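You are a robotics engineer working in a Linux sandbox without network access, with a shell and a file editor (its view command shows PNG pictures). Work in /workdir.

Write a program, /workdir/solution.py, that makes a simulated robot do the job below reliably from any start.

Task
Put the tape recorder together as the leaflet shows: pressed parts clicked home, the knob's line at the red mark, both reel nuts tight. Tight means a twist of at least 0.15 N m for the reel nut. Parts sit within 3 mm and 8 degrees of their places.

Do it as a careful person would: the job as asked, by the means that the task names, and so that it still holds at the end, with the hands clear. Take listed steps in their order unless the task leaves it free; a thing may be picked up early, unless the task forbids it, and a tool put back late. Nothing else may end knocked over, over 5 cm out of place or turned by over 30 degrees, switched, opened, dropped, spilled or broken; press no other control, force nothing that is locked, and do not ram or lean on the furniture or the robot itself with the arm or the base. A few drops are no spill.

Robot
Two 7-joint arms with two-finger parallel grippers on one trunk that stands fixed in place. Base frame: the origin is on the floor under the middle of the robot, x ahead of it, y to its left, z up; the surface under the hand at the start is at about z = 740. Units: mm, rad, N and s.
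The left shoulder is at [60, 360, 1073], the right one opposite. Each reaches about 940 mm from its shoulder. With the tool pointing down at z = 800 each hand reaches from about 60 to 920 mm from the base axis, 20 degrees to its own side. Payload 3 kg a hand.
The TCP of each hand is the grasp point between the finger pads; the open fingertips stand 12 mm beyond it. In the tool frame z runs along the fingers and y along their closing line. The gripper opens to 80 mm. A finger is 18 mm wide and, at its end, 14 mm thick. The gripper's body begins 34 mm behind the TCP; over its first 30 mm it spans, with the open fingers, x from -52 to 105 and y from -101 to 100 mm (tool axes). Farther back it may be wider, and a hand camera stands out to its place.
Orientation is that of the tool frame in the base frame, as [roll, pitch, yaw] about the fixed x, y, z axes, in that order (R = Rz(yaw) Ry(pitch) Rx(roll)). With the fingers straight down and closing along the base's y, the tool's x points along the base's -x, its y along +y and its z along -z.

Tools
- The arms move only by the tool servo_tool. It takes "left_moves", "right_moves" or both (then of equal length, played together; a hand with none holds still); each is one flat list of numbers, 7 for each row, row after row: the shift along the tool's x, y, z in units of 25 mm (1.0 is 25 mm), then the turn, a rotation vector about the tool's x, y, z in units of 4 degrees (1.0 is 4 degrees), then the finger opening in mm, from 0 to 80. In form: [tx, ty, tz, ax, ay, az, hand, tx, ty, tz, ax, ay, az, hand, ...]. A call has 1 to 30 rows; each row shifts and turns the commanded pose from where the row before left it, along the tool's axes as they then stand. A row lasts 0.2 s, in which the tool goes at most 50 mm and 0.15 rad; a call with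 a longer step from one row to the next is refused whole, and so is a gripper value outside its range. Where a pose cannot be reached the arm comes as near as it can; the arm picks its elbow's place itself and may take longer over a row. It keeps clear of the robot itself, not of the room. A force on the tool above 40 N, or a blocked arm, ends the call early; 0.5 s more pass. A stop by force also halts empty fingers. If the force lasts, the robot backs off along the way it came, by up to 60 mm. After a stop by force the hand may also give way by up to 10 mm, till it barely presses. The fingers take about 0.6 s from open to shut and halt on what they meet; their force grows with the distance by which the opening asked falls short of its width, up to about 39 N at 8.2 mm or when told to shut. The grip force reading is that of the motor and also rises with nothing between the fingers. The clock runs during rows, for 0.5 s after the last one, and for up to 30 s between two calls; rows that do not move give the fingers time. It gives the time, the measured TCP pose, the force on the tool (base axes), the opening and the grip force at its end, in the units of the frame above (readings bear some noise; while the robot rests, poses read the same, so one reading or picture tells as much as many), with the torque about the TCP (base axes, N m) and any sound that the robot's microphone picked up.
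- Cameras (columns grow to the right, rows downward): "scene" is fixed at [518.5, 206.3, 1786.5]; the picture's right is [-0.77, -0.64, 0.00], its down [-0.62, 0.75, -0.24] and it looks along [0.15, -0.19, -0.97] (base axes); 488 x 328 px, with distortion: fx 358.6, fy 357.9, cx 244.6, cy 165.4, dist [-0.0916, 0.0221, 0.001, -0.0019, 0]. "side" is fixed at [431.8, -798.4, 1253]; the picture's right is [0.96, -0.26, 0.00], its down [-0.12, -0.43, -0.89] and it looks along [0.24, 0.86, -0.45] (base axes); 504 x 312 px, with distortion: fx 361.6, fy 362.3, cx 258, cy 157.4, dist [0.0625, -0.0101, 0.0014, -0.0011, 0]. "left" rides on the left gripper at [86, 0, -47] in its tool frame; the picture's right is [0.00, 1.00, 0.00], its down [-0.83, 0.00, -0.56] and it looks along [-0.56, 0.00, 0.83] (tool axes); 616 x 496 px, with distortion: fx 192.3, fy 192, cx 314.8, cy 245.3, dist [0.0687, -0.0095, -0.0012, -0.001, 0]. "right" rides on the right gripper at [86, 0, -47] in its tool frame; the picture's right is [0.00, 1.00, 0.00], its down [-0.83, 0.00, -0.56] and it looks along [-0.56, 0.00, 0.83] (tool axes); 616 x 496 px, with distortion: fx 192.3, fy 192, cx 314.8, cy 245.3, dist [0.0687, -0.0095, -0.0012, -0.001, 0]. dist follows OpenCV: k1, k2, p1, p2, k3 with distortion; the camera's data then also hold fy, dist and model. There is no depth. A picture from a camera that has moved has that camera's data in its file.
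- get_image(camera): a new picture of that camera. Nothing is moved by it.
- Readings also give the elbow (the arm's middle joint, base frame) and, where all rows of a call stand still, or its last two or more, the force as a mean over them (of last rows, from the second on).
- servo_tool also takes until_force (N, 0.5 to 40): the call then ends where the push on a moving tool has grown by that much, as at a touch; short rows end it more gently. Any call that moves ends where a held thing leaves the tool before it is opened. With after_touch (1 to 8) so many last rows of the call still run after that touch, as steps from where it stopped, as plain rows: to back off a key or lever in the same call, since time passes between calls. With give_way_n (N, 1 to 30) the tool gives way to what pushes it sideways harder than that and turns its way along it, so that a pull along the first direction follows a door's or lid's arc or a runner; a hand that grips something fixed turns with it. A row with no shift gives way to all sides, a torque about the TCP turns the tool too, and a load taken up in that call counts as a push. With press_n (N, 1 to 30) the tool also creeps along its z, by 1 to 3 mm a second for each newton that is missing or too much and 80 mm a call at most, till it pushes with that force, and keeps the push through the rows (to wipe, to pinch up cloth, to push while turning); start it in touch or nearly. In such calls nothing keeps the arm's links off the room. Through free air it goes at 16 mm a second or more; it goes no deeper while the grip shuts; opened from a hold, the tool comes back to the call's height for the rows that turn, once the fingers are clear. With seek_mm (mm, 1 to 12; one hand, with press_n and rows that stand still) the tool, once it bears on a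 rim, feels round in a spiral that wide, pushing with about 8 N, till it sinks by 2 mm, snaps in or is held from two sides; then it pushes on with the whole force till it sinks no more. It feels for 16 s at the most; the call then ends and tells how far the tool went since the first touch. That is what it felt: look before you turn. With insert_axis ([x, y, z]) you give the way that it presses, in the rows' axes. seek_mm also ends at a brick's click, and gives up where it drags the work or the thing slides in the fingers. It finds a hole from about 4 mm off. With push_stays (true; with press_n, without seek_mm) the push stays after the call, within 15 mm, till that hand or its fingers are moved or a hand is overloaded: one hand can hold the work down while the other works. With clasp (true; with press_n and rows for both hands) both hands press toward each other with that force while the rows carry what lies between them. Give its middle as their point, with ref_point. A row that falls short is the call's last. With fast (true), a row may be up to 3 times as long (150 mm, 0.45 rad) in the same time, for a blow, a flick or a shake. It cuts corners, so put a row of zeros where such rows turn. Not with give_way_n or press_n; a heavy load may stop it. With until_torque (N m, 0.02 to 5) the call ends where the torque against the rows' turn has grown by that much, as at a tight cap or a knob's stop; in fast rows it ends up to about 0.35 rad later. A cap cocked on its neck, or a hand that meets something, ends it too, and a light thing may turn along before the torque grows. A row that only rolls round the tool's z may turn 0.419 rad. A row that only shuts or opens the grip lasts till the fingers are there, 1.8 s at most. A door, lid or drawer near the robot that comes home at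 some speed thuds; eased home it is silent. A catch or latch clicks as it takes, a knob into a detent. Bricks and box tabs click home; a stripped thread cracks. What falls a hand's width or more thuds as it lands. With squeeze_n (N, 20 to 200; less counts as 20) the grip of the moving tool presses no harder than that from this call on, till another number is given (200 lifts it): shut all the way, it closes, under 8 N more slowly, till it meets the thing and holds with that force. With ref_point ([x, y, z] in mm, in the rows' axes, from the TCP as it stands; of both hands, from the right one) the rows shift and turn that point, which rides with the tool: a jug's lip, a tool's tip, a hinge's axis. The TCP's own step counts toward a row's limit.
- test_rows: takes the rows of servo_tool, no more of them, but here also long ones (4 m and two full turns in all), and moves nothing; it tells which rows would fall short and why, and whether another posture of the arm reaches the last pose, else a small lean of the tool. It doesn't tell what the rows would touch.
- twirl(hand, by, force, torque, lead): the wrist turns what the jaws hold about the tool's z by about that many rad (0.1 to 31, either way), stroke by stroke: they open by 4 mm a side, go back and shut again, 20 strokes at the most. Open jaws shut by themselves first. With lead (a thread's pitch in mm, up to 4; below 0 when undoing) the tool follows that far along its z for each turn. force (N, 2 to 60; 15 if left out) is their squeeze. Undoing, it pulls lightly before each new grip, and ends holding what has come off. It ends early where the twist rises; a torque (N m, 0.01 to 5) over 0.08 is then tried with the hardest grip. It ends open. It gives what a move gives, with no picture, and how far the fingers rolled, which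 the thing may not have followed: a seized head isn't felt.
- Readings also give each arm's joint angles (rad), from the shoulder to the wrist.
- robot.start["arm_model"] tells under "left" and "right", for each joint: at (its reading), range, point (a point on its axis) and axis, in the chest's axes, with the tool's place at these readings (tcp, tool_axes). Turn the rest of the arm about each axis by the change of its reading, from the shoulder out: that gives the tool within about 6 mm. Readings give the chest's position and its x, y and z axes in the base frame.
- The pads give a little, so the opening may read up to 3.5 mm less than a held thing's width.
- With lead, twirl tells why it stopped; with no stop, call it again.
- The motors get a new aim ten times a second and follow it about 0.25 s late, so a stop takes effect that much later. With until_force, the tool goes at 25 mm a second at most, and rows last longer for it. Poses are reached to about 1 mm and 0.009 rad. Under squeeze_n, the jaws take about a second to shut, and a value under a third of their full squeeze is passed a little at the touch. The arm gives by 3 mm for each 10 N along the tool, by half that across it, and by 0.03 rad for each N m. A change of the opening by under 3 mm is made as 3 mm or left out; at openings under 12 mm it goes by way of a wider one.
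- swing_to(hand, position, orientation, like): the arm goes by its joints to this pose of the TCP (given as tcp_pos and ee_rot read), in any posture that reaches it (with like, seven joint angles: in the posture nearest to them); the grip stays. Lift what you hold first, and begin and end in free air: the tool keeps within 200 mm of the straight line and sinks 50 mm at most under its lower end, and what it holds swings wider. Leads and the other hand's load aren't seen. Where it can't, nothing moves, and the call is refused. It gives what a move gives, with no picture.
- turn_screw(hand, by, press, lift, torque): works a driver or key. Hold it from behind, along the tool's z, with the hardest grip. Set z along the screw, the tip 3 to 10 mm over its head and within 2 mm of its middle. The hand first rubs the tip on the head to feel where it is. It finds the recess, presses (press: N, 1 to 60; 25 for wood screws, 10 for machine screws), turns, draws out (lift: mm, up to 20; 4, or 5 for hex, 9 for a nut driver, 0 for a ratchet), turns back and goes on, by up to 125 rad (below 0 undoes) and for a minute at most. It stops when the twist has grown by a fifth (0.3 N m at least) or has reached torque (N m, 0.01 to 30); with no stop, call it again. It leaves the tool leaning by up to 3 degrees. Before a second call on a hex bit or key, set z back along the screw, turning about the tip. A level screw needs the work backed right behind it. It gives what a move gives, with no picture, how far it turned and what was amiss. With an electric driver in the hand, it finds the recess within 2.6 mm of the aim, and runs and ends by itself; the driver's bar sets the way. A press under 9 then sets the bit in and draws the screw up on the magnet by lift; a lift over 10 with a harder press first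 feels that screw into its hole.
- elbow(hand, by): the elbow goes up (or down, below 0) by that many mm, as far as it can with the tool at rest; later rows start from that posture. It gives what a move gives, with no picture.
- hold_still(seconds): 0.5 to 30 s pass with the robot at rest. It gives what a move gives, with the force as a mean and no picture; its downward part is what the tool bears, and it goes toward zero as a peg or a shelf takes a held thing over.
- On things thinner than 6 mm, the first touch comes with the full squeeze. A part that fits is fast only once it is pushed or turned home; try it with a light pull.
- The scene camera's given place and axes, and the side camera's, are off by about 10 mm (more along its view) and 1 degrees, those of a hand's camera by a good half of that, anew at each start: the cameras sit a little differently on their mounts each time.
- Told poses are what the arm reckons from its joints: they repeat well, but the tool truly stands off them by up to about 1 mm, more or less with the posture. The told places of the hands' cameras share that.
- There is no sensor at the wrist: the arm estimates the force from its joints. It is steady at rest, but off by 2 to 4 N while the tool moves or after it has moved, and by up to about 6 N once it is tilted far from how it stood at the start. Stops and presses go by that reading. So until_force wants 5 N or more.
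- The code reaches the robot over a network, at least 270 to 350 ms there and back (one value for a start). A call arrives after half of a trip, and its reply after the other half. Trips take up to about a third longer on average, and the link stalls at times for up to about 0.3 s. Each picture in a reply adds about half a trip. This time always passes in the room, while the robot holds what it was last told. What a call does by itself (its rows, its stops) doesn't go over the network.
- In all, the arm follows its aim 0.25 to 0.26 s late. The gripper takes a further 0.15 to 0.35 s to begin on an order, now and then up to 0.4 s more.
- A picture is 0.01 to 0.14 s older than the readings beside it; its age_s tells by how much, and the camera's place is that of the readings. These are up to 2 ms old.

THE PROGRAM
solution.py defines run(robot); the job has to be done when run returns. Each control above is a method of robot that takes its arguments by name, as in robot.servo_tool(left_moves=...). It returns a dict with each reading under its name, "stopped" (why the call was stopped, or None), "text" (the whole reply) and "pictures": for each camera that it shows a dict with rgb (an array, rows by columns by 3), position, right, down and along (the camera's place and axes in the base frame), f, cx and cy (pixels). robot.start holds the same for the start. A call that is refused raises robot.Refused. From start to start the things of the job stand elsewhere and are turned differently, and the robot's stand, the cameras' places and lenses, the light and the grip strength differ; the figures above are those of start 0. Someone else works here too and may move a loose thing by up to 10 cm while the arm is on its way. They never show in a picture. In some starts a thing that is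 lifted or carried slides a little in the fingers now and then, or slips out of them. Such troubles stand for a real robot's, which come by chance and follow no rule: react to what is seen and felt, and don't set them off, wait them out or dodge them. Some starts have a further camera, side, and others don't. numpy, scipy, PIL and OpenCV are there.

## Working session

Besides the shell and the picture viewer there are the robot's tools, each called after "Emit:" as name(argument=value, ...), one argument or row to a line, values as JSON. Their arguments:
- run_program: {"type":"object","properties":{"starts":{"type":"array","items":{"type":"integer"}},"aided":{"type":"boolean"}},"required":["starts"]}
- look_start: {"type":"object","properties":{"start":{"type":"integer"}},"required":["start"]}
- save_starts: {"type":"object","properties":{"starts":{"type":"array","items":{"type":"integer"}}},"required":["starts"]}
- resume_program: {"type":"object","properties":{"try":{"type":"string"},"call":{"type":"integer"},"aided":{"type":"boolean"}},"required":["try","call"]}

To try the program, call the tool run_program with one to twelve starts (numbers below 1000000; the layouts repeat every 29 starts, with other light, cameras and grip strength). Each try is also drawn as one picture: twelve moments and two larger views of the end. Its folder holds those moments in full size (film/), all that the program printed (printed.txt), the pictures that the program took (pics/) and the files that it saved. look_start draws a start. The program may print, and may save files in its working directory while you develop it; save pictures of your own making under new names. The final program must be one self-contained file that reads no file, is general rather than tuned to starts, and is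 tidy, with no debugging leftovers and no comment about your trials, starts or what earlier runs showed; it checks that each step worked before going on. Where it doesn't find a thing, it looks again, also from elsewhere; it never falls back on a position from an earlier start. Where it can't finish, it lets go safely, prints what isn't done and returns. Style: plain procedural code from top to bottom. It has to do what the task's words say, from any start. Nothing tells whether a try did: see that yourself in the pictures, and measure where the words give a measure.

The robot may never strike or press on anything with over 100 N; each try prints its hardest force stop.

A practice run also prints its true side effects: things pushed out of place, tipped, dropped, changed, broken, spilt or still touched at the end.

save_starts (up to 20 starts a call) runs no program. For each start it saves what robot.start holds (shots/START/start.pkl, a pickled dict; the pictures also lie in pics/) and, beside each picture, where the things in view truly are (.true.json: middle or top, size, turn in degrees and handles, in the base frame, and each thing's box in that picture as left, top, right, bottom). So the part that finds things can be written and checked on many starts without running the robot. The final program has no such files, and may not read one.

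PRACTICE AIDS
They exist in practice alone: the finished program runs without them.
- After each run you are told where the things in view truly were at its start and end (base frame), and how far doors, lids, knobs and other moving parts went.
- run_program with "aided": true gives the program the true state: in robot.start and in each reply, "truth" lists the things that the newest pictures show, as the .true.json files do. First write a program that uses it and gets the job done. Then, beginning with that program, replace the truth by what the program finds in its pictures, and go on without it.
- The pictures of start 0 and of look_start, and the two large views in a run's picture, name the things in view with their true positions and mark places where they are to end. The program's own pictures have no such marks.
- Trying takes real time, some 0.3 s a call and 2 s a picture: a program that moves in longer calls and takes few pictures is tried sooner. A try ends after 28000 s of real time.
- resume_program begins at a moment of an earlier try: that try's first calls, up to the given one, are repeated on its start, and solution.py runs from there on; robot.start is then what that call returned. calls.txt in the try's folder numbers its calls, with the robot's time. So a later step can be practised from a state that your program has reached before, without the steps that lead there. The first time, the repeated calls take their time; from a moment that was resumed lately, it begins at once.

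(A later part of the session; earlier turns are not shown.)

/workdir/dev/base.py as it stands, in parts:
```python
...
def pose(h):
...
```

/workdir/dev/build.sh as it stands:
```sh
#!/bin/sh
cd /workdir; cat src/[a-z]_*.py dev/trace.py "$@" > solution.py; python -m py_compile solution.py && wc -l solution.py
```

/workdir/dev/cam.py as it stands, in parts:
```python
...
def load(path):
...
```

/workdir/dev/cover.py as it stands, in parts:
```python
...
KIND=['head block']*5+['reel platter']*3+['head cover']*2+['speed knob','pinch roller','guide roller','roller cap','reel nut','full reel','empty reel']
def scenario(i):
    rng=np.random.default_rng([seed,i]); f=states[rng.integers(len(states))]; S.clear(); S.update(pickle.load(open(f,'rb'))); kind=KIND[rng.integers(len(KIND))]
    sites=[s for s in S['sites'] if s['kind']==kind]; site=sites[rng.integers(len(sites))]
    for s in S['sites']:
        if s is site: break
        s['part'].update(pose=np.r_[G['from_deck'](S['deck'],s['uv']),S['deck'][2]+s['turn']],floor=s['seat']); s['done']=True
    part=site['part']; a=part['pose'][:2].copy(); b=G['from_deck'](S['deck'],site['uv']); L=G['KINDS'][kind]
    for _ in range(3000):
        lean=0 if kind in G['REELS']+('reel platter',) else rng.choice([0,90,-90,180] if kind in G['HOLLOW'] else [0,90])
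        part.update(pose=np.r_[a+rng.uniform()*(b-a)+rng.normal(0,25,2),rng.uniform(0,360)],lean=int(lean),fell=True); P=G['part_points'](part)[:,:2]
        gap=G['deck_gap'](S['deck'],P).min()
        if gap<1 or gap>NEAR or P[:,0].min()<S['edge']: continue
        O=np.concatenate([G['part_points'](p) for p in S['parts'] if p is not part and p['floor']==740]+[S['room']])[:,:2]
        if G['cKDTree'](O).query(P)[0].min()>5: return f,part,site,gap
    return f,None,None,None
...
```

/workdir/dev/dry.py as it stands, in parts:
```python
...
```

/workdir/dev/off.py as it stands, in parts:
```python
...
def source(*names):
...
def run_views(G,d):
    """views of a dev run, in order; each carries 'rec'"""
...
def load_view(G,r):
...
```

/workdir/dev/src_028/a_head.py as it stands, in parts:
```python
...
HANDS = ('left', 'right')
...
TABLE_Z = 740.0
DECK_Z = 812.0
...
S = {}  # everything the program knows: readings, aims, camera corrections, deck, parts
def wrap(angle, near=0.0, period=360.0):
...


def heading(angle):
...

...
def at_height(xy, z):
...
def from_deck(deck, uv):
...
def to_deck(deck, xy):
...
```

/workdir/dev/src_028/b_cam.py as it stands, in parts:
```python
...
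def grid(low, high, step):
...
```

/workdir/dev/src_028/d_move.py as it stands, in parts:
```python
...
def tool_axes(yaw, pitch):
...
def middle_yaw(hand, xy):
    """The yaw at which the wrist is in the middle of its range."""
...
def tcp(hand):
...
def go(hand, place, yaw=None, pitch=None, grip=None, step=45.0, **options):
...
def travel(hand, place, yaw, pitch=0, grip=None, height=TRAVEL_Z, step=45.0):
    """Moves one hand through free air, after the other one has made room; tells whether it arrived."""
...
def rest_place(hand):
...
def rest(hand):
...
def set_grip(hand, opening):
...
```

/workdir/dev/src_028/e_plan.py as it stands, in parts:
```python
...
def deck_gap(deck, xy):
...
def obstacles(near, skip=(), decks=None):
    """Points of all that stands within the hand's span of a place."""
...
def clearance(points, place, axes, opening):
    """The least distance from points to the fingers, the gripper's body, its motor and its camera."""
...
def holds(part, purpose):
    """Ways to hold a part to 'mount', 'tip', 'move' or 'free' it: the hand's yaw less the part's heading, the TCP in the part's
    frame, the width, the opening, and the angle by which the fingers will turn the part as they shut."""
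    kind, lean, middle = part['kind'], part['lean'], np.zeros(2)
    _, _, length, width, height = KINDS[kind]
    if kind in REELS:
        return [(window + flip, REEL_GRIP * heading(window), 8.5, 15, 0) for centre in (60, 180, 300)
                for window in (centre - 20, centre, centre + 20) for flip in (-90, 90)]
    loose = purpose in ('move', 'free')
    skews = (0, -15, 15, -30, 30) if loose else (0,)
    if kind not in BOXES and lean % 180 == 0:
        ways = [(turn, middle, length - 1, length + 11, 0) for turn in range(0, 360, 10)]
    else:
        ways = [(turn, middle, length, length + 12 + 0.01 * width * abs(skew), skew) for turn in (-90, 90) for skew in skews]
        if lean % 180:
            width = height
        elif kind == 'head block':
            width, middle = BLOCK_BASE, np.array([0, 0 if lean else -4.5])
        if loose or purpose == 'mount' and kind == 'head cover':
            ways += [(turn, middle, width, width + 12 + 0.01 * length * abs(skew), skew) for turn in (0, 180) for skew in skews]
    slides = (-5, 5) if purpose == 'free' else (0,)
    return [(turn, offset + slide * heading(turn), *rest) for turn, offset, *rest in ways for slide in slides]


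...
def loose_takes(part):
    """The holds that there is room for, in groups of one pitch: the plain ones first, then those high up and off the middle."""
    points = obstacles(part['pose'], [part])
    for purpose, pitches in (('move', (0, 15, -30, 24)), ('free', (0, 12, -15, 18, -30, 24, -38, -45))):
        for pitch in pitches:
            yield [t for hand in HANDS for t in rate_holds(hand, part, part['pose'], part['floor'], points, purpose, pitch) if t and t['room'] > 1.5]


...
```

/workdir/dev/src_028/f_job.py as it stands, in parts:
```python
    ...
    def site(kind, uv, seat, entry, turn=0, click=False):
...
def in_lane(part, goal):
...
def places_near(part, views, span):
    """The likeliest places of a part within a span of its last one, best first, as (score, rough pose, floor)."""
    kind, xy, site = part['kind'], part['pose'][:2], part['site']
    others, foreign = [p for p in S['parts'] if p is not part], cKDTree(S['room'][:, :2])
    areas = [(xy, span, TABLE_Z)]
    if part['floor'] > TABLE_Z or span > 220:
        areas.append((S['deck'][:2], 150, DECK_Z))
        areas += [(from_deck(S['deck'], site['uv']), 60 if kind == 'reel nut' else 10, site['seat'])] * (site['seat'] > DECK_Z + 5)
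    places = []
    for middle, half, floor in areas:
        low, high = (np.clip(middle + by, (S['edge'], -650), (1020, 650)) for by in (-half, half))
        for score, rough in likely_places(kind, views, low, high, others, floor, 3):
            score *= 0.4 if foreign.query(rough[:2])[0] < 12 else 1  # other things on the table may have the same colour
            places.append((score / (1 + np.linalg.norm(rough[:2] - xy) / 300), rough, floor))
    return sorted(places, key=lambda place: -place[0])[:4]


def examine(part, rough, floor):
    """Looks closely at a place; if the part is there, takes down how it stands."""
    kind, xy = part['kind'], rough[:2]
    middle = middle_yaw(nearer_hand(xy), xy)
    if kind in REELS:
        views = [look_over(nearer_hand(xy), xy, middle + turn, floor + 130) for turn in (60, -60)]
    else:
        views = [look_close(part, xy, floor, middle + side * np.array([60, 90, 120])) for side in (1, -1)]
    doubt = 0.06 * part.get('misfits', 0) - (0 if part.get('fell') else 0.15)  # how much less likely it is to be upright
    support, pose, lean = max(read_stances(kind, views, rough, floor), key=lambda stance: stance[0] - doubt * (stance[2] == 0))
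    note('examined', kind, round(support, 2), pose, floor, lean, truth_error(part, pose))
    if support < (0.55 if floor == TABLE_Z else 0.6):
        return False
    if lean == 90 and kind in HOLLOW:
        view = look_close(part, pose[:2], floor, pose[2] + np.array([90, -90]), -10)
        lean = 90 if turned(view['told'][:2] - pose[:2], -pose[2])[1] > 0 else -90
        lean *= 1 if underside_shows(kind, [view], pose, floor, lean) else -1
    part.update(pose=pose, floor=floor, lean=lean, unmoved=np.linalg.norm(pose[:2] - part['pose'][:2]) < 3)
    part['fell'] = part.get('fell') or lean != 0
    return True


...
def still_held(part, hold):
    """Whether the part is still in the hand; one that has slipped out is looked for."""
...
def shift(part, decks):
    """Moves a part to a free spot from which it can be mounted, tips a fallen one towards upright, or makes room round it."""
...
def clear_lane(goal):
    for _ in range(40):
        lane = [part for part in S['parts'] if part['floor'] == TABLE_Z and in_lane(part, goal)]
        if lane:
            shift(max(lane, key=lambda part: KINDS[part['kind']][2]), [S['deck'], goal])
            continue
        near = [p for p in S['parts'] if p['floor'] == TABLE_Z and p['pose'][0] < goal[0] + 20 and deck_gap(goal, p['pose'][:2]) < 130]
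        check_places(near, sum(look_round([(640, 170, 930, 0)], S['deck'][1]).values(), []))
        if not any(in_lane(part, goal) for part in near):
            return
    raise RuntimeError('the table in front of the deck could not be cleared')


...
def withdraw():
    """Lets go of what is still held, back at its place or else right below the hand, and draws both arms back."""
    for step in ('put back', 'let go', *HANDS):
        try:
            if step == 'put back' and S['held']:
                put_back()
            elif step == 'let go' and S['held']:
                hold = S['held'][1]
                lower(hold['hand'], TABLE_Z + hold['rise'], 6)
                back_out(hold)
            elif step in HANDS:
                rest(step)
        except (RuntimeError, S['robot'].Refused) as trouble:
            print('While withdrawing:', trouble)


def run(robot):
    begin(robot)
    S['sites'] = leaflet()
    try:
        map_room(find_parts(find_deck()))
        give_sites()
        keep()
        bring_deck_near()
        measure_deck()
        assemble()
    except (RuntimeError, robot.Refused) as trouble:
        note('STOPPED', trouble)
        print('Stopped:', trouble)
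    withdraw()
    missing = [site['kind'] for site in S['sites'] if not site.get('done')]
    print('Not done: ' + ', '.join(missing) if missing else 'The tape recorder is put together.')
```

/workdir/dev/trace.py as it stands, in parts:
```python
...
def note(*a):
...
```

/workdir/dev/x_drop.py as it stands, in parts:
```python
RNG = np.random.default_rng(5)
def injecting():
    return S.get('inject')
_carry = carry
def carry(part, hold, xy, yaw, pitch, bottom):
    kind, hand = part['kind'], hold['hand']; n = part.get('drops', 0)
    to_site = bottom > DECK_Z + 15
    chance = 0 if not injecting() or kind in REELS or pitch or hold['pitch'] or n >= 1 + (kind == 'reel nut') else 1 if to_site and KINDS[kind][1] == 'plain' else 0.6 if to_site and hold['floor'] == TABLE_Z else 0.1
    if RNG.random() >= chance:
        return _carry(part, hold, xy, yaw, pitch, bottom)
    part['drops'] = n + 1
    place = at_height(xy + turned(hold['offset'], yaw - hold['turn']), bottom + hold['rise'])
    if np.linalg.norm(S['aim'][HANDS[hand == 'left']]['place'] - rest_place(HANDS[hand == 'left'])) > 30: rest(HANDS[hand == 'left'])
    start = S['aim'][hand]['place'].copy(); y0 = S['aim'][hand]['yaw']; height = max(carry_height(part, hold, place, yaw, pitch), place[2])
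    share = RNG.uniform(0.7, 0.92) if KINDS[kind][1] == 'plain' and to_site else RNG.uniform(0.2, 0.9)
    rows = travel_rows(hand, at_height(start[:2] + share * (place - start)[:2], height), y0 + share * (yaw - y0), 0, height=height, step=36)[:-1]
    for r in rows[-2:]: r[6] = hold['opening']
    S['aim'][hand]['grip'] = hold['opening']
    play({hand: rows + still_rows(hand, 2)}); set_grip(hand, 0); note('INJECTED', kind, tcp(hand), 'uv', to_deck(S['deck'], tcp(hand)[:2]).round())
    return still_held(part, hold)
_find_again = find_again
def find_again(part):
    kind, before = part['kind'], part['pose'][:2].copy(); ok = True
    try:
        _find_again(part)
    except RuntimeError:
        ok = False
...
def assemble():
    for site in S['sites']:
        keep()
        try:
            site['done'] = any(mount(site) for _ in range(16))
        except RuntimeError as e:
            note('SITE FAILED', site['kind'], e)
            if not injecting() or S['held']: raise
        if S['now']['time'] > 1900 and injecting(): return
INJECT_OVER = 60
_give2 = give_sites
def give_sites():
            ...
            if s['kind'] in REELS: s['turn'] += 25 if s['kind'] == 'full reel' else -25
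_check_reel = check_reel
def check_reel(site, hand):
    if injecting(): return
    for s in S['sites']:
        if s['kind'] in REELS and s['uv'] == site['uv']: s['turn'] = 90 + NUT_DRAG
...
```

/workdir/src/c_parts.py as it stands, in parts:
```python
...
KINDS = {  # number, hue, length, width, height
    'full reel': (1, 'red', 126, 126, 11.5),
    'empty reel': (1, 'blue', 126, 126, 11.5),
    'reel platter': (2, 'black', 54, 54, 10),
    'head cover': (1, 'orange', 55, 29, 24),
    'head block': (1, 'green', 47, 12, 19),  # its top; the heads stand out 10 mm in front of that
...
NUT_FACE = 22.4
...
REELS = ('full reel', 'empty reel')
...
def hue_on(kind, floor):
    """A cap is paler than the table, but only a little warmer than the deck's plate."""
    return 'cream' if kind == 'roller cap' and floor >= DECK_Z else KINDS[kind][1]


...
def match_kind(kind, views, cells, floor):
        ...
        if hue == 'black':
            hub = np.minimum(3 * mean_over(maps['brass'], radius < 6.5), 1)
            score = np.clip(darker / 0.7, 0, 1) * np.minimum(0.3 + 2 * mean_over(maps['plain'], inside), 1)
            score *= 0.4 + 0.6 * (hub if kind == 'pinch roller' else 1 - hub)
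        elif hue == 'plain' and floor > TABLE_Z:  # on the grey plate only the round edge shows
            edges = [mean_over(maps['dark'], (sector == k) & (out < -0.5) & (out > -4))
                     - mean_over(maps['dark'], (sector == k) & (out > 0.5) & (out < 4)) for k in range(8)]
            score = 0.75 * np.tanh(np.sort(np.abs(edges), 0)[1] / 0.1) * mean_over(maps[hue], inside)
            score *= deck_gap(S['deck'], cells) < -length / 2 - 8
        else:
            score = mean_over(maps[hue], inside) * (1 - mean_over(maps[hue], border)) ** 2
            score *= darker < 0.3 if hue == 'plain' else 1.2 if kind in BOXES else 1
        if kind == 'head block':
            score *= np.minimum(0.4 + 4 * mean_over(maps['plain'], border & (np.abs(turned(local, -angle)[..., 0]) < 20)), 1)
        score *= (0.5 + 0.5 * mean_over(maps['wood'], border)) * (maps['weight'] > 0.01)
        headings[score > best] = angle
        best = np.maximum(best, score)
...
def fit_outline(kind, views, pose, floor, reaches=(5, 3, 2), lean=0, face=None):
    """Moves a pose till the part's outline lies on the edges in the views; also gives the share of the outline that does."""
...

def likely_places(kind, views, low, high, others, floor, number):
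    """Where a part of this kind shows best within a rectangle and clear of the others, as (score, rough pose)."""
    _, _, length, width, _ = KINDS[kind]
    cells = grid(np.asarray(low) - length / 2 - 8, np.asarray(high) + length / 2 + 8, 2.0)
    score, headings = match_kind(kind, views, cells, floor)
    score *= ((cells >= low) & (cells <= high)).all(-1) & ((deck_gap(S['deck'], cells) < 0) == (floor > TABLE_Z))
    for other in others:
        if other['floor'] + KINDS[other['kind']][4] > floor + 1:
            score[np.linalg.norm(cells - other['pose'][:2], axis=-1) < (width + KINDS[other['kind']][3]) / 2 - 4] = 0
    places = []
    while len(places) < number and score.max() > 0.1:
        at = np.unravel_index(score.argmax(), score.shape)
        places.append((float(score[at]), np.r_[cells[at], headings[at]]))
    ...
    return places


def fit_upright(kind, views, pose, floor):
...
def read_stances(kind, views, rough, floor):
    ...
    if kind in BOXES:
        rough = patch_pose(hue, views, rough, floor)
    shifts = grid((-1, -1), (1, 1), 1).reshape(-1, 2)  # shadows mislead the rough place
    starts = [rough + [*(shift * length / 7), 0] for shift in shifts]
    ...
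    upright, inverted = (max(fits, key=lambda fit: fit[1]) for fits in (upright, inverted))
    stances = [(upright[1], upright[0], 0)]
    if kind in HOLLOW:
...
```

```bash
cd /workdir/dev && python - <<'EOF'
p='/workdir/src/c_parts.py'; s=open(p).read()
old=s[s.index("    shifts = grid((-1, -1), (1, 1), 1).reshape(-1, 2)  # shadows"):s.index("    stances = [(upright[1]")]
new='''    unsure = length > 3 * height or kind == 'reel nut' and floor > TABLE_Z  # shadows and reflections mislead the rough place
    starts = [rough + [*shift, 0] for shift in (grid((-1, -1), (1, 1), 1).reshape(-1, 2) * length / 7 if unsure else [(0, 0)])]
    if hue == 'plain':
        faces = [at_height(heading(np.arange(0, 360, 10)).T * width / 2, height) for width in (min(NUT_FACE, length), length)]
        fits = [[fit_outline(kind, views, start, floor, (4, 2, 2) if unsure else (6, 4, 2), face=face) for start in starts] for face in faces]
    else:
        fits = [fit_upright(kind, views, start, floor) for start in starts], [fit_outline(kind, views, rough, floor, lean=180)]
    upright, inverted = (max(group, key=lambda fit: fit[1]) for group in fits)
'''
s=s.replace(old,new); open(p,'w').write(s)
EOF
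cat > w4.py <<'EOF'
"""all examined events of plain parts: re-run read_stances"""
from off import *
import os, multiprocessing as mp
cv2.setNumThreads(1)
G=source(*'abcdef'); S=G['S']; G['note']=lambda *a:None
def job(d):
    out=[]
    ev=[m for l in open(d+'/log.txt') if (m:=re.match(r'(\d+) examined (roller cap|reel nut) (\S+) \[([^]]*)\] (\S+) (\S+)',l))]
    if not ev: return out
    R=run_views(G,d)
    for m in ev:
        t=int(m[1]); kind=m[2]; pose=np.array(m[4].split(),float); floor=float(m[5])
        if floor==740 and sys.argv[1]=='deck': continue
        i=max(i for i,r in enumerate(R) if r['t']<=t+0.6); V=[load_view(G,R[j]) for j in (i-1,i)]
        ts=[x for j in (i-1,i) for x in R[j]['truth'] or [] if x['name']==kind]; tr=min(ts,key=lambda x:np.hypot(*(pose[:2]-x['centre'][:2])),default=None)
        st=G['read_stances'](kind,V,np.r_[pose[:2],0],floor); s,p,l=max(st,key=lambda x:x[0])
        err=np.hypot(*(p[:2]-tr['centre'][:2])) if tr else 999
        out.append((kind,floor>740,err<8,'%s t%d fl%.0f old %s/%s new %.2f/%d err %.1f tilt %s uv %s'%(d[-12:],t,floor,m[3],m[6],s,l,err,tr and tr['tilt'],G['to_deck'](S['deck'],p[:2]).round()),s))
    return out
if __name__=='__main__':
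    D=[d for d in sorted(glob.glob('/workdir/runs/02[5-9]_*')+glob.glob('/workdir/runs/03*_*')) if os.path.exists(d+'/views.pkl')]
    with mp.Pool(2) as P: O=sum(P.map(job,D,1),[])
    for kind in ('roller cap','reel nut'):
        for real in (True,False):
            L=sorted([o for o in O if o[0]==kind and o[2]==real],key=lambda o:o[4],reverse=not real); print(kind,'real' if real else 'false',len(L))
            for o in L[:8]: print('   ',o[3])
EOF
time python w4.py deck
```

```text
roller cap real 21
    /027_start95 t1334 fl812 old 0.4/0 new 0.24/90 err 5.4 tilt 0 uv [ 60. -79.]
    /027_start95 t1418 fl812 old 0.4/0 new 0.28/90 err 5.2 tilt 0 uv [ 60. -79.]
    /027_start95 t1345 fl812 old 0.37/0 new 0.29/90 err 1.2 tilt 0 uv [ 59. -74.]
    /027_start95 t1429 fl812 old 0.36/0 new 0.29/0 err 3.7 tilt 0 uv [ 58. -70.]
    /026_start78 t1068 fl826 old 0.63/180 new 0.35/90 err 3.8 tilt 90 uv [ 33. -77.]
    /026_start63 t1515 fl826 old 0.48/0 new 0.35/90 err 3.0 tilt 0 uv [133. -66.]
    /027_start92 t920 fl812 old 0.85/0 new 0.69/0 err 0.9 tilt 0 uv [  0. -81.]
    /026_start54 t1385 fl812 old 0.98/0 new 0.71/0 err 0.4 tilt 0 uv [ 94. -39.]
roller cap false 64
    /026_start78 t2988 fl812 old 0.65/180 new 0.55/90 err 196.9 tilt 86 uv [ 53. -73.]
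    /026_start78 t2533 fl812 old 0.68/180 new 0.54/90 err 181.6 tilt 0 uv [ 62. -75.]
    /027_start95 t983 fl812 old 0.28/0 new 0.52/90 err 58.6 tilt 180 uv [ 62. -75.]
    /027_start95 t1085 fl812 old 0.52/0 new 0.51/90 err 60.0 tilt 180 uv [ 61. -72.]
    /026_start78 t3098 fl812 old 0.47/0 new 0.48/90 err 181.3 tilt 0 uv [ 61. -74.]
    027_start107 t1296 fl812 old 0.49/0 new 0.48/90 err 48.7 tilt 86 uv [ 60. -73.]
    027_start107 t1048 fl826 old 0.39/0 new 0.46/0 err 50.8 tilt 86 uv [ 58. -76.]
    /026_start78 t1043 fl826 old 0.38/0 new 0.45/90 err 24.3 tilt 90 uv [ 56. -77.]
reel nut real 10
    027_start107 t2078 fl806 old 0.3/0 new 0.47/0 err 4.4 tilt 124 uv [ 44. -40.]
    /026_start81 t3316 fl820 old 0.31/0 new 0.48/0 err 1.5 tilt 30 uv [-108.   65.]
    027_start107 t1958 fl812 old 0.57/0 new 0.57/0 err 3.9 tilt 124 uv [ 51. -44.]
    /027_start68 t1704 fl833 old 0.6/0 new 0.75/0 err 1.2 tilt 0 uv [-112.   13.]
    /027_start68 t1660 fl834 old 0.55/0 new 0.76/0 err 1.0 tilt 0 uv [-112.   13.]
    /026_start66 t1862 fl834 old 0.55/180 new 0.78/0 err 0.5 tilt 0 uv [-108.   31.]
    /027_start68 t1583 fl834 old 0.56/0 new 0.78/0 err 1.2 tilt 0 uv [-112.   13.]
    /026_start66 t1894 fl833 old 0.49/180 new 0.80/0 err 0.8 tilt 0 uv [-108.   31.]
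reel nut false 156
    027_start107 t2045 fl812 old 0.41/0 new 0.90/0 err 132.3 tilt 124 uv [-78. -84.]
    /026_start81 t2720 fl812 old 0.5/180 new 0.87/0 err 111.4 tilt 180 uv [-78. -84.]
    /026_start81 t2899 fl812 old 0.55/180 new 0.86/0 err 113.6 tilt 180 uv [-78. -84.]
    /026_start54 t2414 fl812 old 0.5/180 new 0.85/180 err 137.3 tilt 180 uv [-80. -85.]
    /026_start81 t1918 fl812 old 0.52/180 new 0.81/0 err 119.7 tilt 180 uv [-78. -84.]
    /026_start81 t2254 fl812 old 0.56/180 new 0.81/0 err 113.1 tilt 180 uv [-78. -84.]
    /026_start81 t1968 fl812 old 0.51/180 new 0.81/0 err 119.9 tilt 180 uv [-78. -84.]
    /026_start81 t2155 fl812 old 0.55/180 new 0.80/0 err 119.5 tilt 180 uv [-78. -84.]
real	2m8.425s
user	3m24.156s
sys	0m3.967s
```

```bash
cd /workdir/dev && python - <<'EOF'
p='/workdir/src/c_parts.py'; s=open(p).read()
s=s.replace('''def likely_places(kind''','''def is_taken(kind, xy, others, floor):
    """Whether a part of this kind at these places would stand inside one of the others."""
    return np.any([np.linalg.norm(xy - other['pose'][:2], axis=-1) < (KINDS[kind][3] + KINDS[other['kind']][3]) / 2 - 4
                   for other in others if other['floor'] + KINDS[other['kind']][4] > floor + 1], 0)


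def likely_places(kind''')
s=s.replace('''    for other in others:
        if other['floor'] + KINDS[other['kind']][4] > floor + 1:
            score[np.linalg.norm(cells - other['pose'][:2], axis=-1) < (width + KINDS[other['kind']][3]) / 2 - 4] = 0
''','''    score *= ~is_taken(kind, cells, others, floor)
''')
open(p,'w').write(s)
p='/workdir/src/f_job.py'; s=open(p).read()
s=s.replace('''    if support < (0.55 if floor == TABLE_Z else 0.6):
''','''    if support < (0.55 if floor == TABLE_Z else 0.6) or is_taken(kind, pose[:2], [p for p in S['parts'] if p is not part], floor):
''')
open(p,'w').write(s)
p='w4.py'; s=open(p).read()
s=s.replace("        out.append(","        if floor>740 and kind=='reel nut' and np.linalg.norm(G['to_deck'](S['deck'],p[:2])-G['KNOB_SHAFT'])<20: continue\n        out.append(")
open(p,'w').write(s)
EOF
python w4.py deck | tail -9
```

```text
reel nut false 104
    /026_start81 t2331 fl812 old 0.56/0 new 0.60/0 err 217.5 tilt 0 uv [ 55. -72.]
    /026_start81 t1979 fl812 old 0.5/0 new 0.59/0 err 217.9 tilt 0 uv [ 56. -76.]
    /027_start92 t1681 fl812 old 0.44/0 new 0.59/0 err 193.0 tilt 0 uv [ 59. -71.]
    /026_start81 t3071 fl812 old 0.56/0 new 0.58/0 err 217.8 tilt 0 uv [ 57. -76.]
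    /026_start81 t2887 fl812 old 0.58/0 new 0.58/0 err 218.0 tilt 0 uv [ 57. -76.]
    /026_start81 t2500 fl812 old 0.53/0 new 0.58/0 err 217.7 tilt 0 uv [ 57. -76.]
    /026_start81 t1805 fl812 old 0.51/0 new 0.58/0 err 218.0 tilt 0 uv [ 57. -76.]
    /026_start81 t2144 fl812 old 0.55/0 new 0.57/0 err 217.7 tilt 0 uv [ 57. -76.]
```

```bash
cd /workdir/dev && sed -i "s/^def scenario(i):/KIND=os.environ['KIND'].split(',') if 'KIND' in os.environ else KIND\ndef scenario(i):/" cover.py && sed -i "s/if gap<1 or gap>NEAR/if gap<0.3 or gap>NEAR/" cover.py && time KIND='roller cap,roller cap,guide roller,speed knob,pinch roller,reel nut' python cover.py 60 1 8 | cut -c1-170; grep -n "TABLE_Z" ../src/*.py | grep -n "floor" | cut -c1-200
```

```text
(False, (2, '025_start45', 'guide roller', array([ 715., -145.,   18.]), 0, 2), [], 1)
(False, (7, '025_start49', 'guide roller', array([635., -82.,  88.]), 0, 4), [], 1)
(False, (11, '025_start55', 'roller cap', array([ 635., -252.,  137.]), -90, 5), [], 0)
(False, (22, '024_start4', 'roller cap', array([ 633., -150.,   17.]), -90, 7), [], 1)
(False, (26, '025_start52', 'roller cap', array([701., -59., 176.]), -90, 1), [], 0)
(False, (31, '025_start47', 'guide roller', array([740., 126., 155.]), 0, 4), [], 1)
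(True, (34, '025_start38', 'speed knob', array([ 688., -211.,  261.]), -90, 5), [('', -30, -30, 3), ('', 18, -45, 8)], 49)
(False, (38, '025_start40', 'roller cap', array([599., 256.,  21.]), 180, 0), [], 1)
(False, (41, '025_start42', 'guide roller', array([651., 160.,  27.]), 0, 0), [], 1)
(True, (45, '024_start6', 'speed knob', array([ 587., -178.,  230.]), 90, 1), [('', -30, -30, 7), ('', 18, -45, 7)], 58)
(False, (46, '024_start4', 'roller cap', array([ 679., -147.,  272.]), 0, 5), [], 1)
(False, (48, '025_start42', 'roller cap', array([664., 161., 259.]), 90, 2), [], 1)
(False, (49, '025_start52', 'roller cap', array([590., 200., 220.]), 90, 3), [], 1)
(False, (54, '025_start57', 'roller cap', array([692., 223., 114.]), 180, 4), [], 1)
(False, (59, '024_start4', 'roller cap', array([ 676., -144.,  215.]), 0, 1), [], 1)
47 of 60 mean steps 1.5666666666666667 max t 58
2:../src/c_parts.py:102:        elif hue == 'plain' and floor > TABLE_Z:  # on the grey plate only the round edge shows
3:../src/c_parts.py:256:    score *= ((cells >= low) & (cells <= high)).all(-1) & ((deck_gap(S['deck'], cells) < 0) == (floor > TABLE_Z))
6:../src/c_parts.py:324:    unsure = length > 3 * height or kind == 'reel nut' and floor > TABLE_Z  # shadows and reflections mislead the rough place
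10:../src/e_plan.py:163:    others = [p for p in S['parts'] if p is not part and p['floor'] == TABLE_Z]
13:../src/e_plan.py:229:            near = [p for p in S['parts'] if p is not part and p['floor'] == TABLE_Z and np.linalg.norm(p['pose'][:2] - xy) < 110]
14:../src/e_plan.py:231:            part.update(pose=np.r_[xy, angle], floor=TABLE_Z)
16:../src/e_plan.py:255:        loose = [p for p in parts if p is not part and p['floor'] == TABLE_Z and p['kind'] not in staying]
20:../src/f_job.py:95:            S['parts'] += [dict(kind=kind, pose=pose, floor=TABLE_Z, lean=0) for score, pose in found if score > 0.3]
22:../src/f_job.py:146:    if part['floor'] > TABLE_Z or span > 220:
23:../src/f_job.py:169:    if support < (0.55 if floor == TABLE_Z else 0.6) or is_taken(kind, pose[:2], [p for p in S['parts'] if p is not part], floor):
24:../src/f_job.py:208:    check_places([p for p in S['parts'] if p['floor'] == TABLE_Z and np.linalg.norm(p['pose'][:2] - xy) < 165], views)
25:../src/f_job.py:274:    part.update(pose=np.r_[xy, 0], fell=True, floor=DECK_Z if tcp(hand)[2] > DECK_Z and deck_gap(S['deck'], xy) < 80 else TABLE_Z)
26:../src/f_job.py:295:def put_down(part, hold, xy, yaw, pitch, floor=TABLE_Z):
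27:../src/f_job.py:338:        lane = [part for part in S['parts'] if part['floor'] == TABLE_Z and in_lane(part, goal)]
28:../src/f_job.py:342:        near = [p for p in S['parts'] if p['floor'] == TABLE_Z and p['pose'][0] < goal[0] + 20 and deck_gap(goal, p['pose'][:2]) < 130]
29:../src/f_job.py:367:        if part['floor'] > TABLE_Z:
30:../src/f_job.py:582:    site['over'] = [p for p in S['parts'] if p['floor'] > TABLE_Z and p['kind'] == 'head block' and kind == 'head cover']
real	2m51.345s
user	4m48.495s
sys	0m0.183s
```

```bash
cd /workdir/dev && python - <<'EOF'
p='/workdir/src/e_plan.py'; s=open(p).read()
s=s.replace('''    """Ways to hold a part to 'mount', 'tip', 'move' or 'free' it: the hand's yaw less the part's heading, the TCP in the part's
    frame, the width, the opening, and the angle by which the fingers will turn the part as they shut."""''','''    """Ways to hold a part to 'mount', 'tip', 'move', 'free' or 'nip' it: the hand's yaw less the part's heading, the TCP in the
    part's frame, the width, the opening, and the angle by which the fingers will turn the part as they shut."""''')
s=s.replace("loose = purpose in ('move', 'free')","loose = purpose in ('move', 'free', 'nip')")
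s=s.replace("slides = (-5, 5) if purpose == 'free' else (0,)","slides = dict(free=(-5, 5), nip=(7, 9.5)).get(purpose, (0,))")
s=s.replace('''    """The holds that there is room for, in groups of one pitch: the plain ones first, then those high up and off the middle."""
    points = obstacles(part['pose'], [part])
    for purpose, pitches in (('move', (0, 15, -30, 24)), ('free', (0, 12, -15, 18, -30, 24, -38, -45))):''','''    """The holds that there is room for, in groups of one pitch: the plain ones first, then those high up and off the middle,
    and last those with just the fingers' corners."""
    points = obstacles(part['pose'], [part])
    for purpose, pitches in (('move', (0, 15, -30, 24)), ('free', (0, 12, -15, 18, -30, 24, -38, -45)), ('nip', (-34, -38, -45))):''')
open(p,'w').write(s)
EOF
time KIND='roller cap,roller cap,guide roller,speed knob,pinch roller,reel nut' python cover.py 60 1 8 | cut -c1-170
```

```text
(False, (11, '025_start55', 'roller cap', array([ 635., -252.,  137.]), -90, 5), [], 1)
(False, (26, '025_start52', 'roller cap', array([701., -59., 176.]), -90, 1), [], 1)
(True, (34, '025_start38', 'speed knob', array([ 688., -211.,  261.]), -90, 5), [('', -30, -30, 3), ('', 18, -45, 8)], 49)
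(False, (41, '025_start42', 'guide roller', array([651., 160.,  27.]), 0, 0), [], 1)
(True, (45, '024_start6', 'speed knob', array([ 587., -178.,  230.]), 90, 1), [('', -30, -30, 7), ('', 18, -45, 7)], 59)
(False, (59, '024_start4', 'roller cap', array([ 676., -144.,  215.]), 0, 1), [], 1)
56 of 60 mean steps 1.9 max t 59
real	2m42.457s
user	4m56.665s
sys	0m0.206s
```

```bash
cd /workdir/dev && python - <<'EOF'
def sub(p,pairs):
    p='/workdir/src/'+p; s=open(p).read()
    for a,b in pairs:
        assert s.count(a)==1,(p,a,s.count(a)); s=s.replace(a,b)
    open(p,'w').write(s)
sub('c_parts.py',[("if kind == 'roller cap' and floor >= DECK_Z else","if kind == 'roller cap' and floor > TABLE_Z else"),
 ("score *= deck_gap(S['deck'], cells) < -length / 2 - 8","score *= np.abs(deck_gap(S['deck'], cells)) > length / 2 + 8"),
 ("< 0) == (floor > TABLE_Z))","< 0) == (floor >= DECK_Z))")])
sub('e_plan.py',[("""        loose = [p for p in parts if p is not part and p['floor'] == TABLE_Z and p['kind'] not in staying]
""","""        loose = [p for p in parts if p['floor'] == TABLE_Z and p['kind'] not in staying
                 and np.linalg.norm(p['pose'][:2] - part['pose'][:2]) > KINDS[p['kind']][3] / 2]
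""")])
sub('f_job.py',[("""* (site['seat'] > DECK_Z + 5)
""","""* (site['seat'] > DECK_Z + 5)
        areas += [(p['pose'][:2], 0.4 * KINDS[p['kind']][2], TABLE_Z + KINDS[p['kind']][4]) for p in others
                  if p['floor'] == TABLE_Z and p['kind'] in ('reel platter', *REELS) and KINDS[p['kind']][2] > 1.1 * KINDS[kind][2]]
"""),
("""        lane = [part for part in S['parts'] if part['floor'] == TABLE_Z and in_lane(part, goal)]
""","""        lane = [p for p in S['parts'] if p['floor'] < DECK_Z and (p['floor'] > TABLE_Z or in_lane(p, goal))]
"""),
("shift(max(lane, key=lambda part: KINDS[part['kind']][2]),","shift(max(lane, key=lambda p: (p['floor'], KINDS[p['kind']][2])),"),
("""        if part['floor'] > TABLE_Z:
            part['pose']""","""        if part['floor'] >= DECK_Z:
            part['pose']""")])
EOF
cat > w5.py <<'EOF'
from off import *
G=source(*'abcdef'); S=G['S']; G['note']=lambda *a:None
d='/workdir/runs/027_start95'; R=run_views(G,d); S.update(pickle.load(open(d+'/state10.pkl','rb')))
I=[i for i,r in enumerate(R) if 1311<r['t']<1461]; print([(i,round(R[i]['t'])) for i in I])
part=[s for s in S['sites'] if not s.get('done')][0]['part']; print(part['kind']); part.update(pose=np.r_[655.5,-65.5,0],floor=812,fell=True)
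W=[load_view(G,R[i]) for i in I[:2]]; t0=time.time()
P=G['places_near'](part,W,220); print(P,time.time()-t0)
for s,p,f in P:
    st=G['read_stances']('roller cap',W,p,f); print(max(st,key=lambda s:s[0]))
V=[load_view(G,R[i]) for i in I[-2:]]; print([(round(s,2),p,l) for s,p,l in G['read_stances']('roller cap',V,np.r_[654.,-95,0],750)])
part.update(pose=np.r_[654.,-95,0],floor=750); print(G['plan_mount'](part,part['site'])); part['lean']=90; p,h=G['plan_move'](part,[S['deck']]); print(p['kind'],h)
EOF
python w5.py
```

```text
[(170, 1314), (171, 1320), (172, 1327), (173, 1334), (174, 1340), (175, 1345), (176, 1356), (177, 1363), (178, 1371), (179, 1376), (180, 1385), (181, 1385), (182, 1388), (183, 1388), (184, 1391), (185, 1391), (186, 1395), (187, 1395), (188, 1399), (189, 1399), (190, 1412), (191, 1418), (192, 1424), (193, 1429), (194, 1440), (195, 1447), (196, 1454), (197, 1460)]
roller cap
[(np.float64(0.3611067603804182), array([652.34, -92.54,   0.  ]), 750.0), (np.float64(0.2361657059727934), array([659.92, 243.87,   0.  ]), 812.0), (np.float64(0.22862354275147054), array([ 632. , -262.5,    0. ]), 740.0), (np.float64(0.2234245127819302), array([662.34, -68.54,   0.  ]), 750.0)] 0.3022310733795166
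(0.8216843008995056, array([654.17, -94.92,  -0.  ]), 0)
(0.6388888955116272, array([660.21, 226.79, 117.62]), 90)
(0.30196802555164104, array([ 638.27, -265.84,   83.76]), 90)
(0.19383010268211365, array([660.01, -68.51,  13.96]), 90)
[(0.0, array([654., -95.,   0.]), 0), (-0.2, array([654., -95.,   0.]), 180), (0.0, array([654., -95.,   0.]), 90), (0.0, array([654., -95.,  30.]), 90), (0.0, array([654., -95.,  60.]), 90), (0.0, array([654., -95.,  90.]), 90), (0.0, array([654., -95., 120.]), 90), (0.0, array([654., -95., 150.]), 90)]
{'hand': 'right', 'place': array([654. , -95. , 763.7]), 'yaw': np.float64(79.99999999999999), 'pitch': 0, 'room': np.float64(1.7000000000000437), 'turn': 80, 'offset': array([0., 0.]), 'merit': np.float64(10.658150355247633), 'width': 13, 'opening': 25, 'skew': 0, 'end': array([658.68,  -5.03]), 'end_yaw': np.float64(79.88299334319022), 'end_pitch': 0, 'end_heading': np.float64(-0.11700665680976385)}
roller cap {'hand': 'right', 'place': array([654. , -95. , 763.7]), 'yaw': np.float64(89.99999999999999), 'pitch': 0, 'room': np.float64(1.7000000000000455), 'turn': 90, 'offset': array([0., 0.]), 'merit': np.float64(4.160429856458821), 'width': 14, 'opening': 26.0, 'skew': 0, 'end': array([ 660.  , -145.73]), 'end_yaw': np.float64(-79.99999999999999), 'end_pitch': -45}
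```

```bash
cd /workdir && for d in runs/0[12]*_start*; do [ -f $d/log.txt ] || continue; n=$(grep -av '^   \.' $d/log.txt | grep -a -B1 ' LOST' | awk '/INJECTED/{inj=1;next} /LOST/{ if(!inj) printf "%s %s %s %s%s %s %s | ", $1,$3,$4,$5,$6,$7,$8; inj=0; next} {inj=0}'); [ -n "$n" ] && echo "$(basename $d): $n" | cut -c1-420; done; ls -d runs/02[2-8]* | wc -l
```

```text
023_start0: 173 speed knob [611.5 -210.2 783.7] | 
025_start38: 86 reel platter [688.146.7 839. ] | 421 head block [656.8-36.8 849.4] 0.0 | 
025_start43: 96 reel platter [626.1140. 784.9] 0.0 | 
025_start52: 146 head block [654.88.8 784.5] 0.0 | 198 head block [625.2 -109.5 763.6] | 823 reel platter [753.120.9 872. ] | 
026_start38: 114 head block [635.491.2 791.5] 0.0 | 228 guide roller [637.1120.3 859.1] 0.0 | 
026_start63: 242 guide roller [766.5268.7 858.3] 0.0 | 358 roller cap [661.4 -100.6 838.2] | 1806 reel platter [849.1307.4 839.1] 0.0 | 1845 reel platter [863.2308.2 828.2] 0.0 | 
026_start66: 1649 empty reel [753.1338.9 829.2] 0.0 | 
026_start68: 122 reel platter [667.193.9 804.2] 0.0 | 
026_start81: 1461 full reel [784.9 -210. 833.7] | 2551 reel nut [681.2277.8 872.2] 0.0 | 3133 reel nut [675.2279.3 871.5] 0.0 | 
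026_start84: 902 reel platter [695. -342.9 873. | 
027_start68: 350 roller cap [721.4245. 860.7] 0.0 | 
027_start84: 855 full reel [747. -341.5 820. | 986 reel nut [626.136.6 817. ] | 
60
```

```bash
cd /workdir && python - <<'EOF'
def sub(p,pairs):
    p='/workdir/src/'+p; s=open(p).read()
    for a,b in pairs:
        assert s.count(a)==1,(p,a,s.count(a)); s=s.replace(a,b)
    open(p,'w').write(s)
sub('f_job.py',[("        except (RuntimeError, S['robot'].Refused) as trouble:\n            print('While","        except Exception as trouble:\n            print('While"),
("    except (RuntimeError, robot.Refused) as trouble:\n        note('STOPPED', trouble)","    except Exception as trouble:  # whatever went wrong, the hands let go safely\n        note('STOPPED', trouble, __import__('traceback').format_exc()[-600:])")])
s=open('dev/x_drop.py').read()
a=s.index("_carry = carry"); b=s.index("_find_again = find_again")
new='''_carry = carry
def carry(part, hold, xy, yaw, pitch, bottom):
    kind, hand = part['kind'], hold['hand']; n = part.get('drops', 0)
    to_site = bottom > DECK_Z + 15
    if not (injecting() and to_site and kind in ('roller cap', 'reel nut', 'guide roller') and n < 1 + (kind == 'reel nut' and RNG.random() < 0.3)) or kind == 'guide roller' and S.get('gdrop'):
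        return _carry(part, hold, xy, yaw, pitch, bottom)
    part['drops'] = n + 1; side = np.sign(to_deck(S['deck'], part['pose'][:2])[0])
    S['k'] = S.get('k', int(RNG.integers(3))) + (kind == 'roller cap'); mode = 'wall' if kind == 'guide roller' else 'reel' if kind == 'reel nut' else ('wall', 'deck', 'platter')[S['k'] % 3]
    S['gdrop'] = True
    if mode == 'wall': spot, z = from_deck(S['deck'], (side * (145 + KINDS[kind][2] / 2 + RNG.uniform(1, 4)), RNG.uniform(-95, -10))), 826
    if mode == 'deck': spot, z = from_deck(S['deck'], (side * RNG.uniform(20, 125), RNG.uniform(-90, 10))), 850
    if mode == 'reel': spot, z = xy + RNG.uniform(15, 60) * heading(RNG.uniform(0, 360)), 858
    if mode == 'platter':
        p = min((p for p in S['parts'] if p['kind'] == 'reel platter'), key=lambda p: np.linalg.norm(p['pose'][:2] - part['pose'][:2])); spot, z = p['pose'][:2] + RNG.uniform(-13, 13, 2), 758 if deck_gap(S['deck'], p['pose'][:2]) > 110 else 790
    if np.linalg.norm(S['aim'][HANDS[hand == 'left']]['place'] - rest_place(HANDS[hand == 'left'])) > 30: rest(HANDS[hand == 'left'])
    y = S['aim'][hand]['yaw'] if mode == 'platter' else wrap(0, S['aim'][hand]['yaw'], 180) + 90 * 0
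    if abs(y - middle_yaw(hand, spot)) > 145: y = wrap(y, middle_yaw(hand, spot), 180)
    if mode == 'wall': y = wrap(90, middle_yaw(hand, spot), 180)
    while clearance(obstacles(spot, [part]), at_height(spot, z + hold['rise']), tool_axes(y, 0), hold['opening']) < 4: z += 4
    travel(hand, at_height(spot, z + hold['rise']), y, 0, height=885, step=36)
    set_grip(hand, hold['opening']); go(hand, S['aim'][hand]['place'] + [0, 0, 20]); set_grip(hand, 0); note('INJECTED', mode, kind, tcp(hand), 'uv', to_deck(S['deck'], tcp(hand)[:2]).round())
    return still_held(part, hold)
'''
s=s[:a]+new+s[b:]
s=s.replace("RNG = np.random.default_rng(5)","RNG = np.random.default_rng()").replace("> 1900 and","> 2300 and")
s=s[:s.index("_give2 = give_sites")]+'''_check_reel = check_reel
def check_reel(site, hand):
    if not injecting(): _check_reel(site, hand)
'''
open('dev/x_drop2.py','w').write(s)
EOF
dev/build.sh dev/x_drop2.py && python dev/dry.py
```

```text
1865 solution.py
undefined set()
unused {'snapshot'}
```

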